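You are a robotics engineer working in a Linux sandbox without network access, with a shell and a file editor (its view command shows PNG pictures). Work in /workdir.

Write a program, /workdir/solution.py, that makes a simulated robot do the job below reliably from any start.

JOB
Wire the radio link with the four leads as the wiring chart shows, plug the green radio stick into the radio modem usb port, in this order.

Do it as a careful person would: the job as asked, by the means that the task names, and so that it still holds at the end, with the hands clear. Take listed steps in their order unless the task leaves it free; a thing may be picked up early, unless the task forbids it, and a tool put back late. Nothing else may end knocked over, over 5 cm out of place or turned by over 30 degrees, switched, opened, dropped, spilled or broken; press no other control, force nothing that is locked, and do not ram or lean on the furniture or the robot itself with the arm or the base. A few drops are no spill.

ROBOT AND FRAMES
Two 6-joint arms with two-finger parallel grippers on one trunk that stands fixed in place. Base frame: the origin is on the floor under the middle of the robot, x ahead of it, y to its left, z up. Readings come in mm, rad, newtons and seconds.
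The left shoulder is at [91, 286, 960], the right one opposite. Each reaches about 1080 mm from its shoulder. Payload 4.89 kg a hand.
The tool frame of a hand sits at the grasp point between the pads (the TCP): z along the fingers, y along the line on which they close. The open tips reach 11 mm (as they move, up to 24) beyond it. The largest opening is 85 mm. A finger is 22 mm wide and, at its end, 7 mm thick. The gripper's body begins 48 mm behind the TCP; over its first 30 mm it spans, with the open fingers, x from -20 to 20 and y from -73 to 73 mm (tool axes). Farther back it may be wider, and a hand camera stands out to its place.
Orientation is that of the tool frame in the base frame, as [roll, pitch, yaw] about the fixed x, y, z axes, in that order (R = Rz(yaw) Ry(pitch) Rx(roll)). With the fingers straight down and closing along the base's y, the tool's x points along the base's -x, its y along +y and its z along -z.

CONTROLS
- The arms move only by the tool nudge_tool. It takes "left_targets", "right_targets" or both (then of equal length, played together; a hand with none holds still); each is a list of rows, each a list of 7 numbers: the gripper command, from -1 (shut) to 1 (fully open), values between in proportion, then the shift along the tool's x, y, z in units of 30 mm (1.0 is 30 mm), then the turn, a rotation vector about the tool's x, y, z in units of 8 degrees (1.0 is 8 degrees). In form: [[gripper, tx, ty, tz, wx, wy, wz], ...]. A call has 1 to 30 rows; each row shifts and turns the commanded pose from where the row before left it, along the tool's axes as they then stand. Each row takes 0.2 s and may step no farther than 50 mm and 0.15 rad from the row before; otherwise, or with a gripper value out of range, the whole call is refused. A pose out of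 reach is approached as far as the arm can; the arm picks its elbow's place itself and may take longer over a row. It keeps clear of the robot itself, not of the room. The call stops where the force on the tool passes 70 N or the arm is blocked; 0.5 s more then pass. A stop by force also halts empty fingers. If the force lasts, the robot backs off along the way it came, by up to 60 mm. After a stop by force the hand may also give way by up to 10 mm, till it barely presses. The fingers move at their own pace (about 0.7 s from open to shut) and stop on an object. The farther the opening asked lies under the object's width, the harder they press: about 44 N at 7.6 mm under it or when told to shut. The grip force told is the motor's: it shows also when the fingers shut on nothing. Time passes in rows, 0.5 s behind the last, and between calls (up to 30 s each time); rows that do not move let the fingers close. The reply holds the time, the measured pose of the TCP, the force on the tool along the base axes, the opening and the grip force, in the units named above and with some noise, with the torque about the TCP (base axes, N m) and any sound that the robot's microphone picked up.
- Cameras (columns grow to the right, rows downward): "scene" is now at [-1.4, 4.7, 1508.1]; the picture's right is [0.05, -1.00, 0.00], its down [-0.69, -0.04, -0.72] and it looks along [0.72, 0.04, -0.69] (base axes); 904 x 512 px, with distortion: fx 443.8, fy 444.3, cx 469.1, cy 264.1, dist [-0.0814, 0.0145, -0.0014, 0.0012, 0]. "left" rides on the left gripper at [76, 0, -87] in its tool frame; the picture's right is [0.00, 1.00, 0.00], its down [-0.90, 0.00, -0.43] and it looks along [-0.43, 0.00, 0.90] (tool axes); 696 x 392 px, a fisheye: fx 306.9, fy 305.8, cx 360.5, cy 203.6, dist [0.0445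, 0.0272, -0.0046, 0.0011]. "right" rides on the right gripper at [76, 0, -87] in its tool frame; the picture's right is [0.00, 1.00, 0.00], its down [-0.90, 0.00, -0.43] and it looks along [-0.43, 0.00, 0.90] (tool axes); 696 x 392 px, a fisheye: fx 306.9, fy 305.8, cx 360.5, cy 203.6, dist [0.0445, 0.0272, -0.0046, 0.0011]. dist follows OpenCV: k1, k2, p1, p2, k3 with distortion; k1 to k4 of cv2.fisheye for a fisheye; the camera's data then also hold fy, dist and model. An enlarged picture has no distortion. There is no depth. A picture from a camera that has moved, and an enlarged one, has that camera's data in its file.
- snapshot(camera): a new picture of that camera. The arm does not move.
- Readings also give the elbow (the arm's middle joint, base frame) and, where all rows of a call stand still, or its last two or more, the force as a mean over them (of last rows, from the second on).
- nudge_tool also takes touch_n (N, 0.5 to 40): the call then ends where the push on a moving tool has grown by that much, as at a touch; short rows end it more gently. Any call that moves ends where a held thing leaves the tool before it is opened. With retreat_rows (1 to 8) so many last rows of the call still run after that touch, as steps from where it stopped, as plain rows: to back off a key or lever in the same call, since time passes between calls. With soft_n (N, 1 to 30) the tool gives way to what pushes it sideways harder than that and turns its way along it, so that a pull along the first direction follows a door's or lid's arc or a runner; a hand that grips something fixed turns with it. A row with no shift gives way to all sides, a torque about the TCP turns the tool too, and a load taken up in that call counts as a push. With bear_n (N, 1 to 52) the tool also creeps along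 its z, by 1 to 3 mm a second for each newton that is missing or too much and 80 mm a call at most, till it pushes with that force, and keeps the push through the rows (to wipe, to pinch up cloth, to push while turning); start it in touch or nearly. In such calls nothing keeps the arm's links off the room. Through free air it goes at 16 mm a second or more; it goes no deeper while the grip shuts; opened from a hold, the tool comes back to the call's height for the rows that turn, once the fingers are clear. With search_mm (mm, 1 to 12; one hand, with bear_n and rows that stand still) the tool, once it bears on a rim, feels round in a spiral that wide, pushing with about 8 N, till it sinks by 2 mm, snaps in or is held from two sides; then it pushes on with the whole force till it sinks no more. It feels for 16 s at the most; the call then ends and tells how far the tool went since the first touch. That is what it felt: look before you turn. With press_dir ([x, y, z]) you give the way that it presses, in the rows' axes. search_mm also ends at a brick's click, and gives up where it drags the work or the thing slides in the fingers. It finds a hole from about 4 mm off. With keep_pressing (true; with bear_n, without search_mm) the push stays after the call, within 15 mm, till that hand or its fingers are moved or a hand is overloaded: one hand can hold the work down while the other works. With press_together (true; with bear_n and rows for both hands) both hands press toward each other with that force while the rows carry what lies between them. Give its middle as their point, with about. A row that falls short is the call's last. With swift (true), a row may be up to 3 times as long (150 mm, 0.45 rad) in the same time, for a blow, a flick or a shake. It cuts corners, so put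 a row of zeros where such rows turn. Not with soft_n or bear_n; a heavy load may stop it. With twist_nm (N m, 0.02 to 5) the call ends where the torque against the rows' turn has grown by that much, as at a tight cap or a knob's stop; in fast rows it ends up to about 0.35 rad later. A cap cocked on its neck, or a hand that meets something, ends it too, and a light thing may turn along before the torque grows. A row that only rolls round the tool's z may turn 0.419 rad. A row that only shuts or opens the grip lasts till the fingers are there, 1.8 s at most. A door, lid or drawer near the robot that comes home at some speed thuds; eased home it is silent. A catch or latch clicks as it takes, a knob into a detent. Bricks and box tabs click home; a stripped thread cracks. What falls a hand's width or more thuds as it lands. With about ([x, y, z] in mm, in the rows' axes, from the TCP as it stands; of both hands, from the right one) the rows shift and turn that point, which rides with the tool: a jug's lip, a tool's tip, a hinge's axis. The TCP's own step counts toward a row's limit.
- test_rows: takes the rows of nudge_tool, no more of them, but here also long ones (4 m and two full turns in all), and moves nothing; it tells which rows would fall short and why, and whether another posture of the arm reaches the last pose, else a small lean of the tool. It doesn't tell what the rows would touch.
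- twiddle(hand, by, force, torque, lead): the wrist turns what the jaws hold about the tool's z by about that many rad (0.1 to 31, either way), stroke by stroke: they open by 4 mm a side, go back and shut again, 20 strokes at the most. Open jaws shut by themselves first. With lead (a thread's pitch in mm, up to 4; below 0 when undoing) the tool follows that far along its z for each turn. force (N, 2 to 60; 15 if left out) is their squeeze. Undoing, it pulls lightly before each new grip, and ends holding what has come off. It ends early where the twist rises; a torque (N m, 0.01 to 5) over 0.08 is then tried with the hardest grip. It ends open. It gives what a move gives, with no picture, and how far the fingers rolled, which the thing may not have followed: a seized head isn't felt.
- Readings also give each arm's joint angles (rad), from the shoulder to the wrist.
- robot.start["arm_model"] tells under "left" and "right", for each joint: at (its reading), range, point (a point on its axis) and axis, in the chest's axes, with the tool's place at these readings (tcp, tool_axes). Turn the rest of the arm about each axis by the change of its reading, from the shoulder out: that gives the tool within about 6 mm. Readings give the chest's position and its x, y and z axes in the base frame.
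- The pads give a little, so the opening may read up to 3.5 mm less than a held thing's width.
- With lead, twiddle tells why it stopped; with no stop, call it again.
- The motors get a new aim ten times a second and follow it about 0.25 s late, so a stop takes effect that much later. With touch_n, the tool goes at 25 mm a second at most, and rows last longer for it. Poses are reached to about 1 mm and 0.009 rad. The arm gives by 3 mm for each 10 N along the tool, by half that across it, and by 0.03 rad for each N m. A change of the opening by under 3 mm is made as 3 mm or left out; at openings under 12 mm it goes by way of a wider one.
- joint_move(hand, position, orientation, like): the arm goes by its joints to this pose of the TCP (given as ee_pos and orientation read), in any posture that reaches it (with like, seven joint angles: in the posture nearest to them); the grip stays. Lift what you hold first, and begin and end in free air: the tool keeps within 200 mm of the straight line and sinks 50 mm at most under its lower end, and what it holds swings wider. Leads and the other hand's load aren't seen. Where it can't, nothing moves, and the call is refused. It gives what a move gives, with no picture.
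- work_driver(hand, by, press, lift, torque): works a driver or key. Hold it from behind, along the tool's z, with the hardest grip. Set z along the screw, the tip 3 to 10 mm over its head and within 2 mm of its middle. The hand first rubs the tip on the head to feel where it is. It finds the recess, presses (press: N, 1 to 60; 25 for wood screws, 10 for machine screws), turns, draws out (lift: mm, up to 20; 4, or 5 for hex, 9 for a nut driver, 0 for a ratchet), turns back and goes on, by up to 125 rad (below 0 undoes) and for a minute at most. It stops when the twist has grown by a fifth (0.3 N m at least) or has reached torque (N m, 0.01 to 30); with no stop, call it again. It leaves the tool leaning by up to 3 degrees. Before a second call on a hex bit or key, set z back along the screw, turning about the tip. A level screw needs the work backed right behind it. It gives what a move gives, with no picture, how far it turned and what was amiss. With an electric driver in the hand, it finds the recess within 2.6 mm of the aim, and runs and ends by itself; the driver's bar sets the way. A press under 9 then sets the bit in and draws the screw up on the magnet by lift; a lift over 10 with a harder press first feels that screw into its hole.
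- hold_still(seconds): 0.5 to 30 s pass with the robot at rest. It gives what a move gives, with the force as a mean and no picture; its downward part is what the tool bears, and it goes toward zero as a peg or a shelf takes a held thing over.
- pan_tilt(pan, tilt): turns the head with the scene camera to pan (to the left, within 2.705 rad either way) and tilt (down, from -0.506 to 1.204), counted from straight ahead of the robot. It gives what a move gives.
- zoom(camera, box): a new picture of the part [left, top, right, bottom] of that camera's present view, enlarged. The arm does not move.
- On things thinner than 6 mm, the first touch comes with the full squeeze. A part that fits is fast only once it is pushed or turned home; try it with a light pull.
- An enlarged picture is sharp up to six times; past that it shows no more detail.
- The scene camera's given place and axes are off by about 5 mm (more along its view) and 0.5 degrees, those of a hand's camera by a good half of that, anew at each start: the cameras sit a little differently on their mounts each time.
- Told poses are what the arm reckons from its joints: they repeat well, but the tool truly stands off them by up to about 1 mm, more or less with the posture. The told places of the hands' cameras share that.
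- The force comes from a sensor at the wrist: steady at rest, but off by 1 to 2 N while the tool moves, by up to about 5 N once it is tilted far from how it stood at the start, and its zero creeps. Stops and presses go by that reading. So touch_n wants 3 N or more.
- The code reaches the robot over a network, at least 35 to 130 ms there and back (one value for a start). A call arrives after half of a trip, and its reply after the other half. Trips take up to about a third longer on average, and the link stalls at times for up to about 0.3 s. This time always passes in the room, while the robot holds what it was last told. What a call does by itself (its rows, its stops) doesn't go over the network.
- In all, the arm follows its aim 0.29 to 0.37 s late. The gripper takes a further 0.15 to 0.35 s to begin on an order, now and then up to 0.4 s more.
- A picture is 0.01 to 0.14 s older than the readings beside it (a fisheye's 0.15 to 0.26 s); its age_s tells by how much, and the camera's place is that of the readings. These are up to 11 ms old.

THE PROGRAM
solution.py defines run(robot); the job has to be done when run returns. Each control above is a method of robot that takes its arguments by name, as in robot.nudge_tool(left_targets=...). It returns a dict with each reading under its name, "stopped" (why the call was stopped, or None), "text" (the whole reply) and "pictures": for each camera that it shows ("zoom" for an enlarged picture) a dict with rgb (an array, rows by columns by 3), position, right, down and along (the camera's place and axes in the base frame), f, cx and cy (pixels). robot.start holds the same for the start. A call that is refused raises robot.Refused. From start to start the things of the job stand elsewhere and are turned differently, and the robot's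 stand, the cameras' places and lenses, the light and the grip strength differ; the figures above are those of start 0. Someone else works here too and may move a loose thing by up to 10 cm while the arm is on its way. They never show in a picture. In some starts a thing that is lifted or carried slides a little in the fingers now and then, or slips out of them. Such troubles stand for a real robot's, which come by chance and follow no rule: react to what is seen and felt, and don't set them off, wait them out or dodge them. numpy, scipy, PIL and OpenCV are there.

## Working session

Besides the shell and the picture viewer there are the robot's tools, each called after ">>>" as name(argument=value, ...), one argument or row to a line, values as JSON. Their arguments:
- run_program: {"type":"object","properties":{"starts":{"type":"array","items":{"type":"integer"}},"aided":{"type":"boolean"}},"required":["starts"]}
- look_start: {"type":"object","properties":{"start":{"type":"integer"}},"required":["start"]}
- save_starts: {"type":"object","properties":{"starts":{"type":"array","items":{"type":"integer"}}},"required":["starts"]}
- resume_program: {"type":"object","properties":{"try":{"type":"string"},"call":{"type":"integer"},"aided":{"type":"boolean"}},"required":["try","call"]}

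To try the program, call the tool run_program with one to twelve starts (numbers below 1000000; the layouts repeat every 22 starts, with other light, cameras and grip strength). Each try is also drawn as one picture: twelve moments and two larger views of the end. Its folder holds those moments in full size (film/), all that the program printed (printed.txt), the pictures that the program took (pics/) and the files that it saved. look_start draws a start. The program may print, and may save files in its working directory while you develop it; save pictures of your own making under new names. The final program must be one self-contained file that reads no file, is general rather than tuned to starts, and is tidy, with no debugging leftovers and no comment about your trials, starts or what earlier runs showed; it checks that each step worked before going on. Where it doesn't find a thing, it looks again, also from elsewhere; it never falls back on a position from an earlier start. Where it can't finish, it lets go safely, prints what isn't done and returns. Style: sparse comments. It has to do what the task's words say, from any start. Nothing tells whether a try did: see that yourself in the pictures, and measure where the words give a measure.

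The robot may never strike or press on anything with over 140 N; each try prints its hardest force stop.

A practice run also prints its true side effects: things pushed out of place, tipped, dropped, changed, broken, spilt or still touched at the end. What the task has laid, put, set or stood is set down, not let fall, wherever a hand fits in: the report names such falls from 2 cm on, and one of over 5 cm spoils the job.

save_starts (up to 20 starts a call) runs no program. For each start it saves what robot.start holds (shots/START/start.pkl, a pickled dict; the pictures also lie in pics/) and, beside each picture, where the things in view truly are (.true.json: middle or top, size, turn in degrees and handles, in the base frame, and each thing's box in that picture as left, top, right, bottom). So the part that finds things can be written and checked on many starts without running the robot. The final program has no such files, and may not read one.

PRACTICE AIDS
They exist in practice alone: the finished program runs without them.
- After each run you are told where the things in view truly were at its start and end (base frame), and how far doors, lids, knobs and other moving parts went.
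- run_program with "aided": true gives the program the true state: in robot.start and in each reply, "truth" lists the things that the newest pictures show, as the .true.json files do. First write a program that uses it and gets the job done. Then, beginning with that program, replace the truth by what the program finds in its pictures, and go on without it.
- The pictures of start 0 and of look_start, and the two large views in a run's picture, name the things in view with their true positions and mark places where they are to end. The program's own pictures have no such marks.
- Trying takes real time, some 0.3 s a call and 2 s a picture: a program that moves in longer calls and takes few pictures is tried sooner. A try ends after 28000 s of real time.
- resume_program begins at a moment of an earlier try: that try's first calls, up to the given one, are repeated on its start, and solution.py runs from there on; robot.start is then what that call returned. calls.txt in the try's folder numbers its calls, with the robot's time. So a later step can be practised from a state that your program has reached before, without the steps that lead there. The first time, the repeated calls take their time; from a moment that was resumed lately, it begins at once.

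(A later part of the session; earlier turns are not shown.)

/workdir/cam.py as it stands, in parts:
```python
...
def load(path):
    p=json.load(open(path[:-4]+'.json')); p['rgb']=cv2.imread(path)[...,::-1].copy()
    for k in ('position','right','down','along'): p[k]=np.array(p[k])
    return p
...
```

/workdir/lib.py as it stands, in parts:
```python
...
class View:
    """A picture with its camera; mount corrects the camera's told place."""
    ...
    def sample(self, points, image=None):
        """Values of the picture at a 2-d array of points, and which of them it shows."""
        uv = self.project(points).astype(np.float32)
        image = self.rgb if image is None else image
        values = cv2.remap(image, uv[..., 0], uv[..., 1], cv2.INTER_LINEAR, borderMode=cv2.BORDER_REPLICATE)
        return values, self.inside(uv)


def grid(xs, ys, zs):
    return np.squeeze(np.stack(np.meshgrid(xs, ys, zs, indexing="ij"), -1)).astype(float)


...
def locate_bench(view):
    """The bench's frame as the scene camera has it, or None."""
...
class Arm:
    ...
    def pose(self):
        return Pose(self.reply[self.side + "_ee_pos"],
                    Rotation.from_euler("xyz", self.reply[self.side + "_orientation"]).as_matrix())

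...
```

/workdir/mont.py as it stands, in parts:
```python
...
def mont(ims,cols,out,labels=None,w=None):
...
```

```bash
cd /workdir && cat src/a_geom.py src/b_bench.py src/c_arm.py
```

```text
"""Wire the radio link as its chart shows, then plug in the radio stick."""
import functools
import heapq
import itertools

import cv2
import numpy as np
from scipy import ndimage, optimize
from scipy.spatial.transform import Rotation

UP = np.array([0.0, 0.0, 1.0])


class Trouble(Exception):
    """A step did not work out."""


def unit(heading):
    return np.array([np.cos(heading), np.sin(heading), 0.0])


def wrap(angle):
    return (angle + np.pi) % (2 * np.pi) - np.pi


def rot(vector):
    return cv2.Rodrigues(np.asarray(vector, float))[0]


def rotvec(matrix):
    return Rotation.from_matrix(matrix).as_rotvec()


class Pose:
    def __init__(self, p, R=np.eye(3)):
        self.p, self.R = np.array(p, float), R

    @staticmethod
    def level(p, heading):
        return Pose(p, rot(UP * heading))

    @property
    def heading(self):
        return np.arctan2(self.R[1, 0], self.R[0, 0])

    def __call__(self, points):
        return np.asarray(points, float) @ self.R.T + self.p

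    def __mul__(self, other):
        return Pose(self(other.p), self.R @ other.R)

    def inv(self):
        return Pose(-self.R.T @ self.p, self.R.T)

    def shifted(self, by):
        return Pose(self.p + by, self.R)

    def varied(self, six):
        return self * Pose(six[:3], rot(six[3:]))


class View:
    """A picture with its camera; mount corrects the camera's told place."""

    def __init__(self, picture, mount=np.zeros(6)):
        self.rgb = np.asarray(picture["rgb"])
        u, _, v = np.linalg.svd(np.column_stack([picture[k] for k in ("right", "down", "along")]))
        self.told = Pose(picture["position"], u @ v)
        self.pose = self.told.varied(mount)
        self.focal = np.array([picture["f"], picture.get("fy", picture["f"])])
        self.centre = np.array([picture["cx"], picture["cy"]])
        self.model = picture.get("model")
        self.dist = picture.get("dist")

    def project(self, points, pose=None):
        x, y, z = np.moveaxis((pose or self.pose).inv()(points), -1, 0)
        if self.model == "fisheye":
            r = np.hypot(x, y) + 1e-9
            t = np.arctan2(r, z)
            s = t * np.polyval([*self.dist[3::-1], 1], t * t) / r
            a, b = x * s, y * s
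        else:
            z = np.maximum(z, 1e-3)
            a, b = np.clip(x / z, -9, 9), np.clip(y / z, -9, 9)
            if self.model:
                k1, k2, p1, p2, k3 = self.dist
                r2 = np.minimum(a * a + b * b, 2.5)
                s = np.polyval([k3, k2, k1, 1], r2)
                a, b = (a * s + 2 * p1 * a * b + p2 * (r2 + 2 * a * a),
                        b * s + 2 * p2 * a * b + p1 * (r2 + 2 * b * b))
        return np.stack([a, b], -1) * self.focal + self.centre

    def inside(self, pixels, margin=1):
        size = np.array(self.rgb.shape[1::-1])
        return ((pixels >= margin) & (pixels < size - 1 - margin)).all(-1)

    def sample(self, points, image=None):
        """Values of the picture at a 2-d array of points, and which of them it shows."""
        uv = self.project(points).astype(np.float32)
        image = self.rgb if image is None else image
        values = cv2.remap(image, uv[..., 0], uv[..., 1], cv2.INTER_LINEAR, borderMode=cv2.BORDER_REPLICATE)
        return values, self.inside(uv)


def grid(xs, ys, zs):
    return np.squeeze(np.stack(np.meshgrid(xs, ys, zs, indexing="ij"), -1)).astype(float)


def log_colour(rgb, blur):
    return np.log(cv2.GaussianBlur(rgb.astype(np.float32), (0, 0), blur) + 8)


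# The bench frame: x into the devices (their faces at 0), y to the left, z up from the bench top.
DEVICE_DEPTH, DEVICE_HEIGHT, PORT_HEIGHT = 90.0, 80.0, 40.0
DEVICES = (  # middle, width, colour, ports from left to right
    (360.5, 100.0, (52, 54, 57), (("12V", "barrel", 22), ("24V", "barrel", -22))),
    (227.0, 126.0, (222, 222, 220), (("DC", "barrel", 41), ("USB", "usb", 0), ("LAN", "network", -41))),
    (61.5, 164.0, (86, 92, 99), (("1", "network", 60), ("2", "network", 20),
                                  ("3", "network", -20), ("4", "network", -60))),
    (-91.5, 100.0, (45, 94, 100), (("NET", "network", 22), ("TRIG", "jack", -22))),
    (-209.5, 100.0, (180, 172, 149), (("IN", "jack", 21), ("OUT", "jack", -21))),
)
PORTS = {name: (np.array([0.0, middle + y, PORT_HEIGHT]), kind, colour)
         for middle, _, colour, ports in DEVICES for name, kind, y in ports}
MOUTHS = {"network": (13.0, 9.0), "usb": (13.0, 5.4), "barrel": (6.5,), "jack": (4.5,)}
USUAL_BENCH_HEIGHT, BENCH_COLOUR = 740.0, (145, 145, 147)


def guess_benches(view, count=8):
    """Places where the picture shows the colours of the row of devices, the best first."""
    cell, reach = 8.0, 53
    xs, ys = np.arange(-220, 1650, cell), np.arange(-1100, 1100, cell)
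    image = log_colour(view.rgb, 1.5)
    spots = []
    for x, z, light in ((-25.0, 0.0, None), (0.0, 26.0, 0), (28.0, DEVICE_HEIGHT, 20)):
        values, seen = view.sample(grid(xs, ys, USUAL_BENCH_HEIGHT + z), image)
        values = np.where(seen[..., None], values, 0)
        for (middle, width, colour, _), k in itertools.product(DEVICES, (-0.36, 0.36)):
            colour = np.float32(BENCH_COLOUR) if light is None else np.float32(colour) + light
            spots.append((values, [x, middle + width * k, 0], np.log(colour + 8)))
    found = []
    for heading in np.radians(np.arange(-81, 82, 3)):
        errors = []
        for values, point, colour in spots:
            i, j = np.round(rot(UP * heading) @ point / cell).astype(int)[:2] + reach
            errors.append(values[i:i + len(xs) - 2 * reach, j:j + len(ys) - 2 * reach] - colour)
        errors = np.array(errors)
        errors -= np.sort(errors, axis=0)[10:-10].mean(0)
        grey = errors.mean(-1)
        miss = (grey / 0.25) ** 2 + ((errors - grey[..., None]) ** 2).sum(-1) / 0.1 ** 2
        score = np.exp(-miss / 2).mean(0)
        i, j = np.unravel_index(score.argmax(), score.shape)
        found.append((score[i, j], xs[i + reach], ys[j + reach], heading))
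    return [Pose.level([x, y, USUAL_BENCH_HEIGHT], heading) for _, x, y, heading in sorted(found)[:-count - 1:-1]]


def locate_bench(view):
    """The bench's frame as the scene camera has it, or None."""
    for bench in guess_benches(view):
        view.pose = view.told
        for reach in (24, 8, 4):
            pixels = find_ports(view, bench, reach)
            if len(pixels) < 3:
                break
            bench, mounts, error = fit_bench(bench, [("scene", view, pixels)])
            view.pose = view.told.varied(mounts["scene"])
        trace("bench guess", bench.p, np.degrees(bench.heading), len(pixels))
        if len(pixels) >= 6 and error < 1.2:
            return bench
    return None


def port_pattern(name, cell, blur):
    _, kind, colour = PORTS[name]
    mouth = np.array(MOUTHS[kind]) / 2
    y, z = np.meshgrid(np.arange(-round(11 / cell), round(11 / cell) + 1) * cell,
                       np.arange(-round(8 / cell), round(8 / cell) + 1) * cell)
    out = np.hypot(y, z) - mouth[0] if len(mouth) == 1 else np.maximum(abs(y) - mouth[0], abs(z) - mouth[1])
    hole, ring = np.clip(0.5 - out / cell, 0, 1), np.clip(0.5 - (out - 0.7) / cell, 0, 1)
    pattern = 28 * hole + 165 * (ring - hole) + np.mean(colour) * (1 - ring)
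    return cv2.GaussianBlur(pattern.astype(np.float32), (0, 0), blur / cell)


def port_match(view, bench, name, reach, cell):
    """How well the port's pattern fits at each shift on its face."""
    middle = PORTS[name][0]
    away = np.linalg.norm(bench(middle) - view.pose.p)
    pattern = port_pattern(name, cell, max(0.25, 0.7 * away / view.focal[0]))
    n = round(reach / cell)
    rows, columns = (np.arange(-n - k // 2, n + k // 2 + 1) * cell for k in pattern.shape)
    points = np.swapaxes(grid(0, middle[1] + columns, middle[2] + rows), 0, 1)
    face, seen = view.sample(bench(points), view.rgb.mean(-1, dtype=np.float32))
    match = cv2.matchTemplate(face, pattern, cv2.TM_CCOEFF_NORMED)
    hidden = cv2.matchTemplate(np.float32(~seen), np.ones_like(pattern), cv2.TM_CCORR) > 0.5
    return np.where(hidden, 0, match)


def find_ports(view, bench, reach, names=PORTS):
    """Pixels of the ports that are seen within reach (mm) of where the bench puts them."""
    shift, near = np.zeros(3), min(reach, 5.0)
    if reach > near:
        total = sum(np.maximum(port_match(view, bench, name, reach, 0.5), 0) ** 2 for name in names)
        total = ndimage.gaussian_filter(ndimage.maximum_filter(total, 5), 2)
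        i, j = np.unravel_index(total.argmax(), total.shape)
        shift = bench.R @ (np.array([0, j, i]) - np.array([0, 1, 1]) * (len(total) // 2)) * 0.5
    bench, cell, pixels = bench.shifted(shift), 0.25, {}
    for name in names:
        match = port_match(view, bench, name, near, cell)
        i, j = np.unravel_index(match.argmax(), match.shape)
        if match[i, j] > 0.7 and 0 < min(i, j) and max(i, j) < len(match) - 1:
            fine = [(a - c) / (2 * (a - 2 * b + c) - 1e-9) for a, b, c in (match[i, j - 1:j + 2], match[i - 1:i + 2, j])]
            offset = np.array([0, j + fine[0] - len(match) // 2, i + fine[1] - len(match) // 2]) * cell
            pixels[name] = view.project(bench(PORTS[name][0] + offset))
    return pixels


def fit_bench(bench, sightings):
    """Adjusts the bench and the cameras' mounts to sightings (camera, view, ports' pixels)."""
    cameras = sorted({camera for camera, _, _ in sightings})
    doubt = {"scene": [6] * 3 + [0.01] * 3, "left": [3] * 3 + [0.005] * 3, "right": [3] * 3 + [0.005] * 3}
    spread = np.concatenate([[200, 200, 30, 0.3]] + [doubt[c] for c in cameras])
    base = np.r_[bench.p, bench.heading, np.zeros(6 * len(cameras))]

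    def misses(x):
        x = base + x * spread
        frame, out = Pose.level(x[:3], x[3]), []
        for camera, view, pixels in sightings:
            k = 4 + 6 * cameras.index(camera)
            points = frame([PORTS[name][0] for name in pixels])
            mm = np.linalg.norm(points - view.told.p, axis=1, keepdims=True) / view.focal[0]
            out.append((view.project(points, view.told.varied(x[k:k + 6])) - list(pixels.values())) * mm)
        return np.concatenate(out).ravel()

    def cost(x):
        e = misses(x) / 0.3
        return np.r_[e / (1 + (e / 2) ** 2) ** 0.25, x]

    best = optimize.least_squares(cost, np.zeros(len(base))).x
    x = base + best * spread
    mounts = {c: x[4 + 6 * k:10 + 6 * k] for k, c in enumerate(cameras)}
    return Pose.level(x[:3], x[3]), mounts, np.sqrt(np.mean(misses(best) ** 2))


STILL = [0.0] * 6
CAMERA = Pose([76, 0, -87], np.array([[0, -0.902, -0.431], [1, 0, 0], [0, -0.431, 0.902]]))


def tool_axes(heading, lean):
    """Fingers down, leaning towards the heading and closing across it."""
    return rot(UP * heading) @ rot([0, np.pi - lean, 0])


class Arm:
    def __init__(self, robot, side):
        self.robot, self.side, self.opening = robot, side, 85.0
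        self.reply = robot.start
        self.aim = self.pose
        model = robot.start["arm_model"][side]
        point, axis, tcp = (np.array(model[k]) for k in ("point", "axis", "tcp"))
        self.base = point[0] + robot.start["chest position"]
        self.upper, self.fore = (np.linalg.norm(np.cross(point[j] - point[i], axis[1])) for i, j in ((1, 3), (3, 4)))
        self.wrist = abs((point[6] - point[5]) @ axis[5])
        self.hand = abs((tcp - point[5]) @ axis[6])
        self.offset = (point[6] - point[0]) @ axis[1]

    @property
    def pose(self):
        return Pose(self.reply[self.side + "_ee_pos"],
                    Rotation.from_euler("xyz", self.reply[self.side + "_orientation"]).as_matrix())

    @property
    def gap(self):
        return self.reply[self.side + "_finger_gap"]

    @property
    def force(self):
        return np.array(self.reply[self.side + "_wrist_force"])

    def posture(self, pose):
        """Reach to spare (mm), the arm's azimuth, and points along its links."""
        centre = pose.p - self.hand * pose.R[:, 2] - self.base
        radius = max(np.hypot(*centre[:2]), 1.0)
        azimuth = np.arctan2(centre[1], centre[0]) - np.arcsin(np.clip(self.offset / radius, -1, 1))
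        out, across = unit(azimuth), unit(azimuth + np.pi / 2)
        link = np.cross(pose.R[:, 2], across)
        wrist = centre - self.wrist * link / np.linalg.norm(link) - self.offset * across
        span = np.linalg.norm(wrist)
        rise = np.arctan2(wrist[2], wrist @ out) + np.arccos(
            np.clip((span ** 2 + self.upper ** 2 - self.fore ** 2) / (2 * span * self.upper), -1, 1))
        elbow = self.upper * (np.cos(rise) * out + np.sin(rise) * UP)
        side = self.offset * across
        points = self.base + np.array([side, elbow + side, elbow, wrist, wrist + side, centre])
        return min(self.upper + self.fore - span, radius - 230), azimuth, points

    def twist(self, pose):
        """Heading of the hand against the arm's azimuth."""
        return wrap(np.arctan2(-pose.R[0, 1], pose.R[1, 1]) - self.posture(pose)[1])

    def call(self, rows, **options):
        grip = float(np.clip(self.opening / 42.5 - 1, -1, 1))
        rows = [[grip, *map(float, row)] for row in rows]
        self.reply = self.robot.nudge_tool(**{self.side + "_targets": rows}, **options)
        for row in np.array(rows):
            self.aim = self.aim.varied(np.r_[row[1:4] * 30, row[4:] * np.radians(8)])
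        if self.reply["stopped"] or options.get("bear_n") or np.linalg.norm(self.aim.p - self.pose.p) > 4:
            self.aim = self.pose
        trace("   ", self.side, len(rows), "t", self.reply["time_s"], self.pose.p, "F", self.force, "gap", self.gap,
              (self.reply["stopped"] or "")[:110], *[l for l in self.reply["text"].split("\n") if "heard" in l])
        return self.reply["stopped"]

    def follow(self, poses, step=40.0, **options):
        """Moves through the poses; tells why it stopped short, or None."""
        rows, at = [], self.aim
        for goal in poses:
            legs = [goal]
            if abs(self.twist(goal) - self.twist(at)) > 2.0:
                turn = self.twist(goal) - self.twist(at) + self.posture(goal)[1] - self.posture(at)[1]
                legs.insert(0, Pose((at.p + goal.p) / 2, rot(UP * turn / 2) @ at.R))
            for leg in legs:
                shift, turn = leg.p - at.p, rotvec(at.R.T @ leg.R)
                n = int(max(np.linalg.norm(shift) / step, np.linalg.norm(turn) / min(0.13, step / 200))) + 1
                for _ in range(n):
                    rows.append(np.r_[at.R.T @ shift / n / 30, turn / n / np.radians(8)])
                    at = Pose(at.p + shift / n, at.R @ rot(turn / n))
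        for part in np.array_split(rows, -(-len(rows) // 30)):
            stopped = self.call(part, **options)
            if stopped:
                return stopped
        return None

    def move(self, *poses, step=40.0, exact=False):
        stopped = self.follow(poses, step)
        goal = poses[-1]
        miss = goal.p - self.pose.p
        if not stopped and np.linalg.norm(miss) > (0.6 if exact else 4):
            stopped = self.follow([Pose(self.aim.p + miss, goal.R)], step)
        if stopped or np.linalg.norm(goal.p - self.pose.p) > 5:
            raise Trouble(f"the {self.side} hand did not get where it was sent")

    def fingers(self, opening):
        self.opening = opening
        self.call([STILL])
```

```bash
cd /workdir && cat src/d_hand.py src/e_plugs.py src/x_survey.py src/z_trace.py
```

```text
BENCH_FRONT, BENCH_BACK, BENCH_RIGHT, BENCH_LEFT = -300.0, 200.0, -335.0, 535.0
DEVICE_BOXES = [((0, m - w / 2, 0), (DEVICE_DEPTH, m + w / 2, DEVICE_HEIGHT)) for m, w, _, _ in DEVICES]
FURNITURE = [((170, -160, 0), (260, 412, 420)), ((210, -2000, -800), (400, 2000, 2000)),  # chart, wall
             ((-330, 562, -800), (260, 1100, 112)), ((40, 600, 0), (260, 1100, 270))]  # drawer unit, its bins
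OBSTACLES = np.array(DEVICE_BOXES + FURNITURE, float)


def corners(low, high):
    return np.array(list(itertools.product(*zip(low, high))), float)


def tip_length(gap):
    """How far the fingertips reach beyond the TCP."""
    return np.sqrt(57.5 ** 2 - (gap / 2 - 5.7) ** 2) - 33.2


def hand_parts(gap):
    """The hand as six-sided solids in the tool frame."""
    g, t = gap / 2, tip_length(gap)
    links = [(11, (g, g + 7.5, t), (g, g + 8, t - 8)), (11, (g, g + 11, t - 8), (g, g + 16, t - 38)),
             (13.5, (g + 3, g + 20, t - 36), (g + 6, g + 33, t - 48)), (13.5, (g + 16, g + 33, t - 48), (54, 70, -68)),
             (19.5, (g + 1, g + 14, t - 40), (6, 20, -70))]
    parts = [np.array([[[(x, side * y, z) for x in (-w, w)] for y in (y0, y1)] for y0, y1, z in ends])
             for w, *ends in links for side in (-1, 1)]
    for low, high in (((-20, -36, -75), (20, 36, -48)), ((-14, -72, -80), (14, 72, -64)),
                      ((-40, -42, -190), (40, 42, -75)), ((38, -16, -125), (98, 16, -72))):
        parts.append(corners(low, high).reshape(2, 2, 2, 3))
    return parts


@functools.lru_cache
def hand_points(gap):
    blend = np.linspace([1, 0], [0, 1], 5)
    return np.concatenate([np.einsum("ai,bj,ck,ijkx->abcx", blend, blend, blend, part).reshape(-1, 3)
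                           for part in hand_parts(gap)])


def clearance(points):
    """Least distance from points of the bench frame to the devices and the furniture."""
    beyond = np.maximum(OBSTACLES[:, None, 0] - points, points - OBSTACLES[:, None, 1])
    return (np.linalg.norm(np.maximum(beyond, 0), axis=-1) + np.minimum(beyond.max(-1), 0)).min()


def fill_hull(mask, pixels):
    hull = cv2.convexHull(np.float32(np.clip(pixels, -20000, 20000)).reshape(-1, 2))
    cv2.fillConvexPoly(mask, np.int32(np.round(hull * 16)), 1, shift=4)


def hand_mask(view, gap):
    """Where a hand camera's picture shows the hand itself."""
    mask = np.zeros(view.rgb.shape[:2], np.uint8)
    tool = view.told * CAMERA.inv()
    for part in hand_parts(gap)[:-2]:
        fill_hull(mask, view.project(tool(part.reshape(-1, 3))))
    return mask


class Shape:
    """A plug in its own frame: the origin in the middle of its body, x towards its nose."""

    def __init__(self, body, rounding, nose, tail, mouth):
        self.half, self.mouth = np.array(body) / 2, mouth
        front = self.half[0]
        self.tip, self.end = front + nose[0], -front - tail[0]
        ball = np.array([v for v in itertools.product((-1, 0, 1), repeat=3) if any(v)], float)
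        ball *= rounding / np.linalg.norm(ball, axis=1, keepdims=True)
        self.body = (corners(rounding - self.half, self.half - rounding)[:, None] + ball).reshape(-1, 3)
        self.nose = corners((front, -nose[1] / 2, -nose[2] / 2), (self.tip, nose[1] / 2, nose[2] / 2))
        self.tail = self.cone(-front, tail[1] / 2, self.end, tail[2] / 2)
        self.cord = self.cone(self.end + 1, 2.4, self.end - 9, 2.4)

    @staticmethod
    def cone(x0, r0, x1, r1):
        turn = np.arange(16) * np.pi / 8
        return np.concatenate([np.c_[np.full(16, x), r * np.cos(turn), r * np.sin(turn)] for x, r in ((x0, r0), (x1, r1))])


NETWORK = Shape((30, 16, 15), 1.6, (13, 12, 8), (11, 9.5, 6), "network")
SHAPES = {"blue": NETWORK, "yellow": NETWORK,
          "red": Shape((30, 16, 15), 2.8, (14, 3.5, 3.5), (11, 9.5, 6), "jack"),
          "black": Shape((30, 16, 15), 2.8, (10, 5.5, 5.5), (11, 9.5, 6), "barrel"),
          "green": Shape((42, 20, 16), 2.8, (12, 12, 4.5), (25, 8.5, 8), "usb")}
LEADS = ("black", "yellow", "blue", "red")


def colour_maps(view, bench, hidden=None):
    """For each colour a picture that is about 1 on things of that colour and 0 elsewhere."""
    scale = view.focal[0] / np.linalg.norm(view.pose.p - bench([-120, 100, 0])) if hidden is None else \
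        view.focal[0] / max(view.pose.p[2] - bench.p[2] + 50, 100)
    image = log_colour(view.rgb, float(np.clip(0.25 * scale, 0.6, 1.3)))
    values, seen = view.sample(bench(grid(np.arange(BENCH_FRONT, 150, 6), np.arange(BENCH_RIGHT, BENCH_LEFT, 6), 0)), image)
    values = values[seen] if seen.sum() > 30 else image.reshape(-1, 3)
    tint = values - values.mean(1, keepdims=True)
    grey = np.linalg.norm(tint - np.median(tint, axis=0), axis=1) < 0.15
    r, g, b = np.moveaxis(image - np.median(values[grey] if grey.any() else values, axis=0).astype(np.float32), -1, 0)
    maps = {"blue": (b - np.maximum(r, g)) / 0.42, "red": (r - np.maximum(g, b)) / 0.85,
            "yellow": (np.minimum(r, g) - b) / 0.8, "green": (g - np.maximum(r, b)) / 0.5}
    light = np.maximum(np.maximum(r, g), b)
    small = cv2.resize(light, None, fx=min(1, 0.5 / scale), fy=min(1, 0.5 / scale), interpolation=cv2.INTER_AREA)
    around = cv2.morphologyEx(small, cv2.MORPH_CLOSE, cv2.getStructuringElement(cv2.MORPH_ELLIPSE, (23, 23)))
    around = cv2.resize(cv2.GaussianBlur(np.minimum(around, 0.15), (0, 0), 2), light.shape[::-1])
    maps["black"] = (around - light - 0.15) / 0.7 - 2 * np.clip(np.max(list(maps.values()), axis=0) - 0.3, 0, 1)
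    return {name: np.clip(value, 0, 1.3).astype(np.float32) for name, value in maps.items()}


def behind_devices(eye, points):
    """Which points of the bench frame are hidden from eye by a device."""
    hidden = np.zeros(points.shape[:-1], bool)
    way = np.where(abs(points - eye) < 1e-6, 1e-6, points - eye)
    for low, high in np.array(DEVICE_BOXES):
        a, b = (low - 2 - eye) / way, (high + 2 - eye) / way
        hidden |= np.minimum(a, b).max(-1) < np.minimum(np.maximum(a, b).min(-1), 1)
    return hidden


class Plan:
    """Colour maps of the bench top as seen from above, in cells of 1 mm."""

    def __init__(self, low, high):
        self.low = np.array(low, float)
        self.points = grid(np.arange(low[0], high[0]), np.arange(low[1], high[1]), 0)
        self.seen = np.zeros(self.points.shape[:2], bool)
        self.high = {name: np.zeros(self.seen.shape, np.float32) for name in SHAPES}
        self.flat = {name: np.zeros(self.seen.shape, np.float32) for name in SHAPES}
        self.eye = None

    def add(self, view, bench, maps, hidden):
        self.eye = bench.inv()(view.pose.p)
        for layer, height in ((self.flat, 2.5), (self.high, 7.5)):
            points = self.points + UP * height
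            covered, seen = view.sample(bench(points), hidden)
            seen &= (covered == 0) & ~behind_devices(self.eye, points)
            for name in layer:
                layer[name][seen] = view.sample(bench(points), maps[name])[0][seen]
            x, y = self.points[..., 0], self.points[..., 1]
            layer["black"][(x < BENCH_FRONT + 2) | (y < BENCH_RIGHT + 2) | (y > BENCH_LEFT - 4)] = 0
        self.seen |= seen

    def outline(self, colour, at, heading, size=45):
        """Weights that favour the plug's own outline and disfavour a band around it."""
        shape, frame = SHAPES[colour], Pose.level([*at, 7.5], heading)
        inner, spared = (np.zeros((2 * size + 1,) * 2, np.uint8) for _ in range(2))
        tails = [] if colour == "green" else [(inner, shape.tail), (inner, shape.cord)]
        stub = Shape.cone(shape.end, 3, shape.end - 18, 9)
        for mask, part in [(inner, shape.body), (spared, stub), (spared, shape.nose), *tails]:
            ray = frame(part) - self.eye
            flat = self.eye + ray * ((7.5 - self.eye[2]) / ray[:, 2:])
            fill_hull(mask, flat[:, 1::-1] - at[::-1] + size)
        band = (cv2.dilate(inner, np.ones((9, 9), np.uint8)) > 0) & (inner == 0) & (spared == 0)
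        core = cv2.erode(inner, np.ones((3, 3), np.uint8))
        return np.float32(core / max(core.sum(), 1) - band / band.sum()), inner

    def find(self, colour, count):
        """Up to count plugs of a colour as (fit, pose in the bench frame), the clearest first."""
        pad = 60
        image = np.pad(np.minimum(self.high[colour], 1), pad)
        antenna = np.pad(np.minimum(self.high["black"], 1), pad)
        blobs, found = cv2.GaussianBlur(image, (0, 0), 5), []
        for _ in range(count + 4):
            i, j = np.unravel_index(blobs.argmax(), blobs.shape)
            if blobs[i, j] < 0.45:
                break
            at, best = self.low + [i - pad, j - pad], None
            for heading in np.radians(np.arange(0, 360, 10)):
                weights, inner = self.outline(colour, at, heading)
                match = cv2.matchTemplate(image[i - 55:i + 56, j - 55:j + 56], weights, cv2.TM_CCORR)
                a, b = np.unravel_index(match.argmax(), match.shape)
                fit = rank = match[a, b]
                if colour == "green":
                    along = np.outer(np.arange(34, 46), unit(heading)[:2]) * -1 + [i + a - 10, j + b - 10]
                    rank += 0.3 * ndimage.map_coordinates(antenna, along.T, order=1).mean()
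                if best is None or rank > best[0]:
                    best = rank, fit, heading, i + a - 10, j + b - 10, inner
            _, fit, heading, a, b, inner = best
            cv2.circle(blobs, (int(j), int(i)), 11, 0, -1)
            if fit > 0.45:
                found.append((fit, Pose.level([*(self.low + [a - pad, b - pad]), SHAPES[colour].half[2]], heading)))
                for layer in (image, blobs):
                    layer[a - 45:a + 46, b - 45:b + 46] *= 1 - cv2.dilate(inner, np.ones((3, 3), np.uint8))
        return sorted(found, key=lambda f: -f[0])[:count]


def contour(view, colour, pose, hidden):
    """Points of the plug (its own frame) on its visible outline, with outward normals in the picture."""
    shape = SHAPES[colour]
    parts = [shape.body] if colour == "green" else [shape.body, shape.tail]
    covers = {"green": [shape.tail], "black": [shape.cord, shape.nose]}.get(colour, [shape.cord])
    scale = view.focal[0] / np.linalg.norm(pose.p - view.pose.p)
    hulls = [cv2.convexHull(np.float32(view.project(pose(part)))) for part in parts + covers]
    points, normals = [], []
    for k, part in enumerate(parts):
        pixels = view.project(pose(part))
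        ring = cv2.convexHull(np.float32(pixels), returnPoints=False).ravel()
        lengths = np.r_[0, np.cumsum(np.linalg.norm(pixels[np.roll(ring, -1)] - pixels[ring], axis=1))]
        for s in np.arange(0, lengths[-1], 0.8 * scale):
            n = np.searchsorted(lengths, s, "right") - 1
            a, b, w = ring[n], ring[(n + 1) % len(ring)], (s - lengths[n]) / (lengths[n + 1] - lengths[n])
            pixel, edge = pixels[a] * (1 - w) + pixels[b] * w, pixels[b] - pixels[a]
            normal = np.array([edge[1], -edge[0]]) / np.linalg.norm(edge)
            normal *= np.sign(normal @ (pixel - pixels.mean(0)))
            beside = pixel + normal * scale
            if view.inside(beside) and not hidden[int(beside[1]), int(beside[0])] and all(
                    cv2.pointPolygonTest(h, tuple(map(float, pixel)), True) < -0.7 * scale
                    for m, h in enumerate(hulls) if m != k):
                points.append(part[a] * (1 - w) + part[b] * w)
                normals.append(normal)
    return np.array(points).reshape(-1, 3), np.array(normals).reshape(-1, 2), scale


def fit_plug(sights, colour, start, spread, reaches=(5.0, 3.0, 1.5, 1.0)):
    """Lays the plug's outline on the edges in sights (view, colour map, hidden); gives pose and share matched."""
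    spread, x, share = np.array(spread, float), np.zeros(6), 0.0
    for reach in reaches:
        pose, edges, total = start.varied(x * spread), [], 0
        for view, image, hidden in sights:
            points, normals, scale = contour(view, colour, pose, hidden)
            if len(points) == 0:
                continue
            steps = np.arange(-reach - 0.5, reach + 0.51, 0.1) * scale
            line = view.project(pose(points))[:, None] + steps[:, None] * normals[:, None]
            values = ndimage.map_coordinates(image, [line[..., 1], line[..., 0]], order=1, mode="nearest")
            fall = -ndimage.gaussian_filter1d(values, max(2.5, 8 / scale), axis=1, order=1, mode="nearest")
            k = (fall * (1 - 0.4 * (steps / steps[-1]) ** 2)).argmax(1)
            rows, wide = np.arange(len(k)), int(max(8, 20 / scale))
            good = values[rows, np.maximum(k - wide, 0)] - values[rows, np.minimum(k + wide, len(steps) - 1)] > 0.25
            edges.append((view, points[good], normals[good] / scale, line[rows, k][good]))
            total += len(points)
        if sum(len(e[1]) for e in edges) < 12:
            return start, 0.0

        def misses(x):
            moved = start.varied(x * spread)
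            return np.concatenate([((v.project(moved(p)) - at) * n).sum(1) for v, p, n, at in edges])

        def cost(x):
            e = misses(x) / (0.25 * reach)
            return np.r_[e / np.sqrt(1 + e * e / 2) * min(1, 1 / reach ** 0.5), x]

        x = optimize.least_squares(cost, x).x
        share = (abs(misses(x)) < 0.7).sum() / total
    return start.varied(x * spread), share


import pickle
def run(robot):
    view = View(robot.start["pictures"]["scene"])
    bench = locate_bench(view)
    arms = {s: Arm(robot, s) for s in ("left", "right")}
    homes = {}
    for s, arm in arms.items():
        for deg in range(30, -41, -5):
            az = np.radians(deg) * (1 if s == "left" else -1)
            home = Pose(arm.base + 370 * unit(az) + arm.offset * unit(az + np.pi / 2) + 170 * UP, tool_axes(az, 0))
            if bench.inv()(arm.posture(home)[2])[:, 0].max() < 70:
                break
        trace("home", s, deg, home.p)
        homes[s] = home
        arm.move(home)
    data = []
    r = robot.snapshot(camera="scene"); data.append(("scene", r["pictures"]["scene"]))
    for lo, hi in ((-370, 130), (60, 560)):
        px = View(r["pictures"]["scene"]).project(bench(grid([-320, 130], [lo, hi], [0, 76]).reshape(-1, 3)))
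        box = [*px.min(0), *px.max(0)]
        z = robot.zoom(camera="scene", box=[int(v) for v in box]); data.append(("scene", z["pictures"]["zoom"]))
        trace(box, z["text"], z["pictures"]["zoom"]["rgb"].shape)
    for s, views in (("left", ((300, 0, 10), (230, 35, 40), (200, -35, 40), (60, -20, 15), (60, 0, 45))),
                     ("right", ((-150, 0, 10), (-120, -35, 40), (-60, 35, 40), (40, 20, 15), (40, 0, 45)))):
        arm = arms[s]
        for y, h, lean in views:
            R = tool_axes(bench.heading + np.radians(h), np.radians(lean))
            pose = Pose(bench([0, y, 40]) - R @ (CAMERA.p + 220 * CAMERA.R[:, 2]), R)
            m, _, pts = arm.posture(pose)
            trace("view", s, y, h, lean, m, bench.inv()(pts)[:, 0].max())
            if m < 15 or bench.inv()(pts)[:, 0].max() > 70: continue
            arm.move(pose)
            trace("elbow", pts[2], arm.reply[s + "_elbow"])
            data.append((s, robot.snapshot(camera=s)["pictures"][s]))
        data.append((s, robot.zoom(camera=s, box=[240, 83, 480, 323])["pictures"]["zoom"]))
        if s == "left":
            for p, h in (((-20, 400, 230), 0), ((100, 450, 230), -40)):
                pose = Pose(bench(p), tool_axes(bench.heading + np.radians(h), 0.3))
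                pose = Pose(bench(p) - [60, 0, 0], pose.R)
                if arm.posture(pose)[0] > 10:
                    arm.move(arm.aim.shifted([0, 0, 60]) if arm.aim.p[2] < 900 else arm.aim, pose)
                    data.append((s, robot.snapshot(camera=s)["pictures"][s]))
        arm.move(arm.aim.shifted([-50, 0, 80]), homes[s])
    pickle.dump((bench.p, bench.heading, data), open("survey.pkl", "wb"))


import os as _os
_LOG = [None]
def _fmt(a):
    if isinstance(a, (float, np.floating)): return f"{a:.2f}"
    if isinstance(a, np.ndarray): return "[" + " ".join(f"{v:.1f}" for v in a.ravel()) + "]"
    return str(a)
def trace(*a):
    line = " ".join(map(_fmt, a))
    if _os.environ.get("OFFLINE"):
        if _os.environ["OFFLINE"] == "1": print(line)
        return
    if _LOG[0] is None: _LOG[0] = open("log.txt", "w")
    print(line, file=_LOG[0], flush=True)
```

```bash
cd /workdir && cat t_find.py t_ba.py cam.py mont.py && ls runs runs/006_start7 runs/006_start7/pics
```

```text
from t_ba import *
import json
def draw(plan,found):
    pal={'blue':(0,80,255),'red':(255,0,0),'yellow':(255,220,0),'green':(0,220,0),'black':(200,200,200)}
    im=sum(np.minimum(plan.high[c],1)[...,None]*np.array(pal[c]) for c in pal)+(~plan.seen)[...,None]*np.array([40,0,40])
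    im=np.ascontiguousarray(np.clip(im,0,255).astype(np.uint8))
    for c,fs in found.items():
        for f,p in fs:
            a=p.p[:2]-plan.low; b=p([35,0,0])[:2]-plan.low
            cv2.line(im,(int(a[1]),int(a[0])),(int(b[1]),int(b[0])),(255,0,255),1)
    return im[::-1,::-1,::-1]
if __name__=='__main__':
  ims=[]
  for f in sorted(glob.glob('runs/006*/survey.pkl')):
    bench,mounts,e,S,data=calib(f)
    t=time.time()
    plan=Plan((-380,-380),(200,560))
    for j in (1,2):
        v=View(data[j][1],mounts['scene']); plan.add(v,bench,colour_maps(v,bench),np.zeros(v.rgb.shape[:2],np.uint8))
    found={c:plan.find(c,3) for c in SHAPES}
    print(f,time.time()-t)
    for c in found: print('  ',c,[(round(float(s),2),bench(p.p)[:2].round().tolist(),round(np.degrees(wrap(p.heading+bench.heading-np.pi/2)))) for s,p in found[c]])
    ims.append(draw(plan,found))
  from mont import mont
  mont(ims,2,'v/a.png',w=800)
import os,time,sys; os.environ['OFFLINE']='0'
from lib import *
import pickle,glob
np.set_printoptions(precision=2,suppress=True,linewidth=150)
res={}
def calib(f):
    p,h,data=pickle.load(open(f,'rb')); bench=Pose.level(p,h); mounts={}; S=[]
    for c,pic in data:
        v=View(pic,mounts.get(c,np.zeros(6)))
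        names=[n for n in PORTS if np.linalg.norm(bench(PORTS[n][0])-v.pose.p)<(330 if c!='scene' else 1e4)]
        if not names: continue
        px=find_ports(v,bench,24 if c not in mounts else 8,names)
        if len(px)<2: continue
        S.append((c,v,px)); bench,mounts,e=fit_bench(bench,S)
    return bench,mounts,e,S,data
if __name__=='__main__':
  for f in sorted(glob.glob('runs/006*/survey.pkl')):
    bench,mounts,e,S,data=calib(f)
    print(f,bench.p,np.degrees(bench.heading).round(2),'usb',bench(PORTS['USB'][0]),e,[len(s[2]) for s in S])
    for c in mounts: print('  ',c,mounts[c][:3],mounts[c][3:]*1000)
    for c,v,px in S:
        if c=='scene': continue
        v.pose=v.told.varied(mounts[c])
        for n,uv in px.items():
            P=PORTS[n][0]; J=np.column_stack([v.project(bench(P+d))-v.project(bench(P)) for d in ([0,1,0],[0,0,1])])
            res.setdefault(n,[]).append(np.linalg.solve(J,uv-v.project(bench(P))))
  for n,r in res.items(): print(n,len(r),np.mean(r,0),np.std(r,0))
import numpy as np, cv2, json, glob
def load(path):
    p=json.load(open(path[:-4]+'.json')); p['rgb']=cv2.imread(path)[...,::-1].copy()
    for k in ('position','right','down','along'): p[k]=np.array(p[k])
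    return p
def pic(run,n):
    return load(glob.glob(f'runs/{run}*/pics/{n:03d}_*.png')[0])
def axes(p):
    u,_,v=np.linalg.svd(np.array([p['right'],p['down'],p['along']],float)); return u@v
def project(p,P):
    q=(np.asarray(P,float)-p['position'])@axes(p).T
    x,y,z=q[...,0],q[...,1],q[...,2]; m=p.get('model')
    if m=='fisheye':
        r=np.hypot(x,y)+1e-9; t=np.arctan2(r,z); k=p['dist']; t2=t*t
        s=t*(1+t2*(k[0]+t2*(k[1]+t2*(k[2]+t2*k[3]))))/r; a,b=x*s,y*s
    else:
        z=np.maximum(z,1e-6); a,b=x/z,y/z
        if m:
            k1,k2,p1,p2,k3=p['dist']; r2=a*a+b*b; s=1+r2*(k1+r2*(k2+r2*k3))
            a,b=a*s+2*p1*a*b+p2*(r2+2*a*a),b*s+p1*(r2+2*b*b)+2*p2*a*b
    return np.stack([p['f']*a+p['cx'],p.get('fy',p['f'])*b+p['cy']],-1)
def ray(p,uv):
    uv=np.array(uv,float).reshape(-1,1,2); K=np.array([[p['f'],0,p['cx']],[0,p.get('fy',p['f']),p['cy']],[0,0,1]]); m=p.get('model')
    if m=='fisheye': n=cv2.fisheye.undistortPoints(uv,K,np.array(p['dist']))
    else: n=cv2.undistortPoints(uv,K,np.array(p['dist'],float) if m else None)
    n=n.reshape(-1,2); d=np.c_[n,np.ones(len(n))]@axes(p)
    return np.squeeze(d/np.linalg.norm(d,axis=1,keepdims=True))
def hit(p,uv,axis,val):
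    d=ray(p,uv); return p['position']+d*((val-p['position'][axis])/d[...,axis])[...,None]
def ortho(p,o,u,v,w,h):
    g=np.asarray(o,float)+np.arange(w)[None,:,None]*np.asarray(u,float)+np.arange(h)[:,None,None]*np.asarray(v,float)
    m=project(p,g).astype(np.float32)
    return cv2.remap(p['rgb'],m[...,0],m[...,1],cv2.INTER_CUBIC)
def tri(obs):
    A=np.zeros((3,3)); b=np.zeros(3)
    for p,uv in obs:
        d=ray(p,uv); M=np.eye(3)-np.outer(d,d); A+=M; b+=M@p['position']
    return np.linalg.solve(A,b)
import cv2,numpy as np,sys,glob
def mont(ims,cols,out,labels=None,w=None):
    w=w or ims[0].shape[1]; h=int(round(w*ims[0].shape[0]/ims[0].shape[1]))
    o=[]
    for i,im in enumerate(ims):
        s=min(w/im.shape[1],h/im.shape[0]); t=cv2.resize(im,None,fx=s,fy=s,interpolation=cv2.INTER_AREA if s<1 else cv2.INTER_CUBIC)[:h,:w]
        if t.ndim==2: t=cv2.cvtColor(t,cv2.COLOR_GRAY2BGR)
        c=np.zeros((h,w,3),np.uint8); c[:t.shape[0],:t.shape[1]]=t
        if labels: cv2.putText(c,str(labels[i]),(4,16),0,0.5,(255,0,255),1)
        o.append(c)
    while len(o)%cols: o.append(o[0]*0)
    cv2.imwrite(out,np.vstack([np.hstack(o[i:i+cols]) for i in range(0,len(o),cols)]))
if __name__=='__main__':
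    run=glob.glob(f'runs/{sys.argv[1]}*')[0]; cols=int(sys.argv[2]); w=int(sys.argv[3])
    fs=[f for n in sys.argv[4:] for f in sorted(glob.glob(f'{run}/pics/{int(n):03d}_*.png'))]
    mont([cv2.imread(f) for f in fs],cols,'v/a.png',[f.split('/')[-1][:-4] for f in fs],w)
runs:
003_start7
004_start7
005_start7
006_start13
006_start20
006_start7
006_start9

runs/006_start7:
calls.txt
film
film.png
log.txt
pics
printed.txt
solution.py
survey.pkl

runs/006_start7/pics:
000_left.json
000_left.png
000_right.json
000_right.png
000_scene.json
000_scene.png
004_scene.json
004_scene.png
005_zoom.json
005_zoom.png
006_zoom.json
006_zoom.png
008_left.json
008_left.png
011_left.json
011_left.png
013_left.json
013_left.png
016_left.json
016_left.png
018_left.json
018_left.png
019_zoom.json
019_zoom.png
022_left.json
022_left.png
024_left.json
024_left.png
028_right.json
028_right.png
031_right.json
031_right.png
033_right.json
033_right.png
036_right.json
036_right.png
038_right.json
038_right.png
039_zoom.json
039_zoom.png
```

View /workdir/start0/pics/000_scene.png

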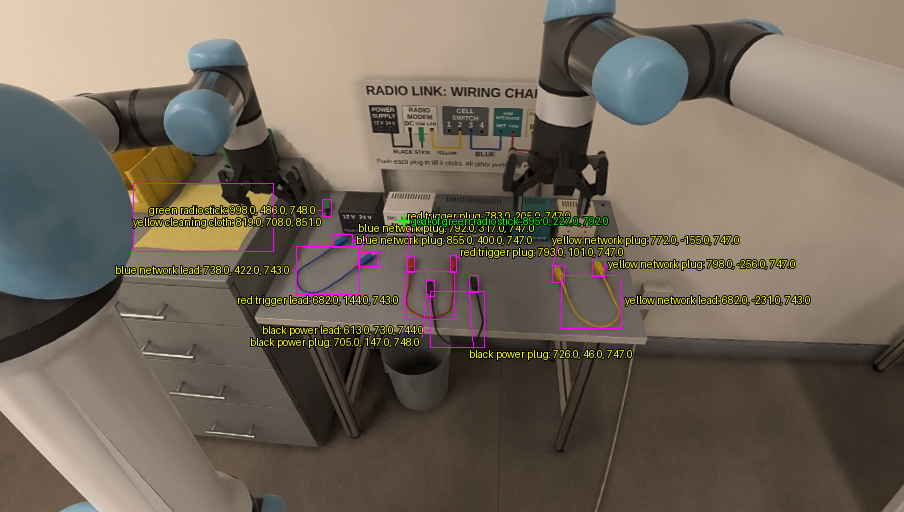

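```bash
cd /workdir && cat > t_lay.py <<'E'
import os; os.environ['OFFLINE']='0'
from lib import *
import pickle,json
from mont import mont
ims=[]; B={}
for k in range(22):
    st=pickle.load(open(f'shots/{k}/start.pkl','rb'))
    v=View(st['pictures']['scene']); b=locate_bench(v); B[k]=(b.p,b.heading,v.pose.p,v.pose.R)
    im,_=v.sample(b(grid(np.arange(160,-380,-1.5),np.arange(560,-370,-1.5),4)))
    ims.append(im[...,::-1].copy())
pickle.dump(B,open('benches.pkl','wb'))
mont(ims[:12],3,'v/a.png',list(range(12)),620); mont(ims[12:],3,'v/b.png',list(range(12,22)),620)
E
python3 t_lay.py
```

```text
(no output)
```

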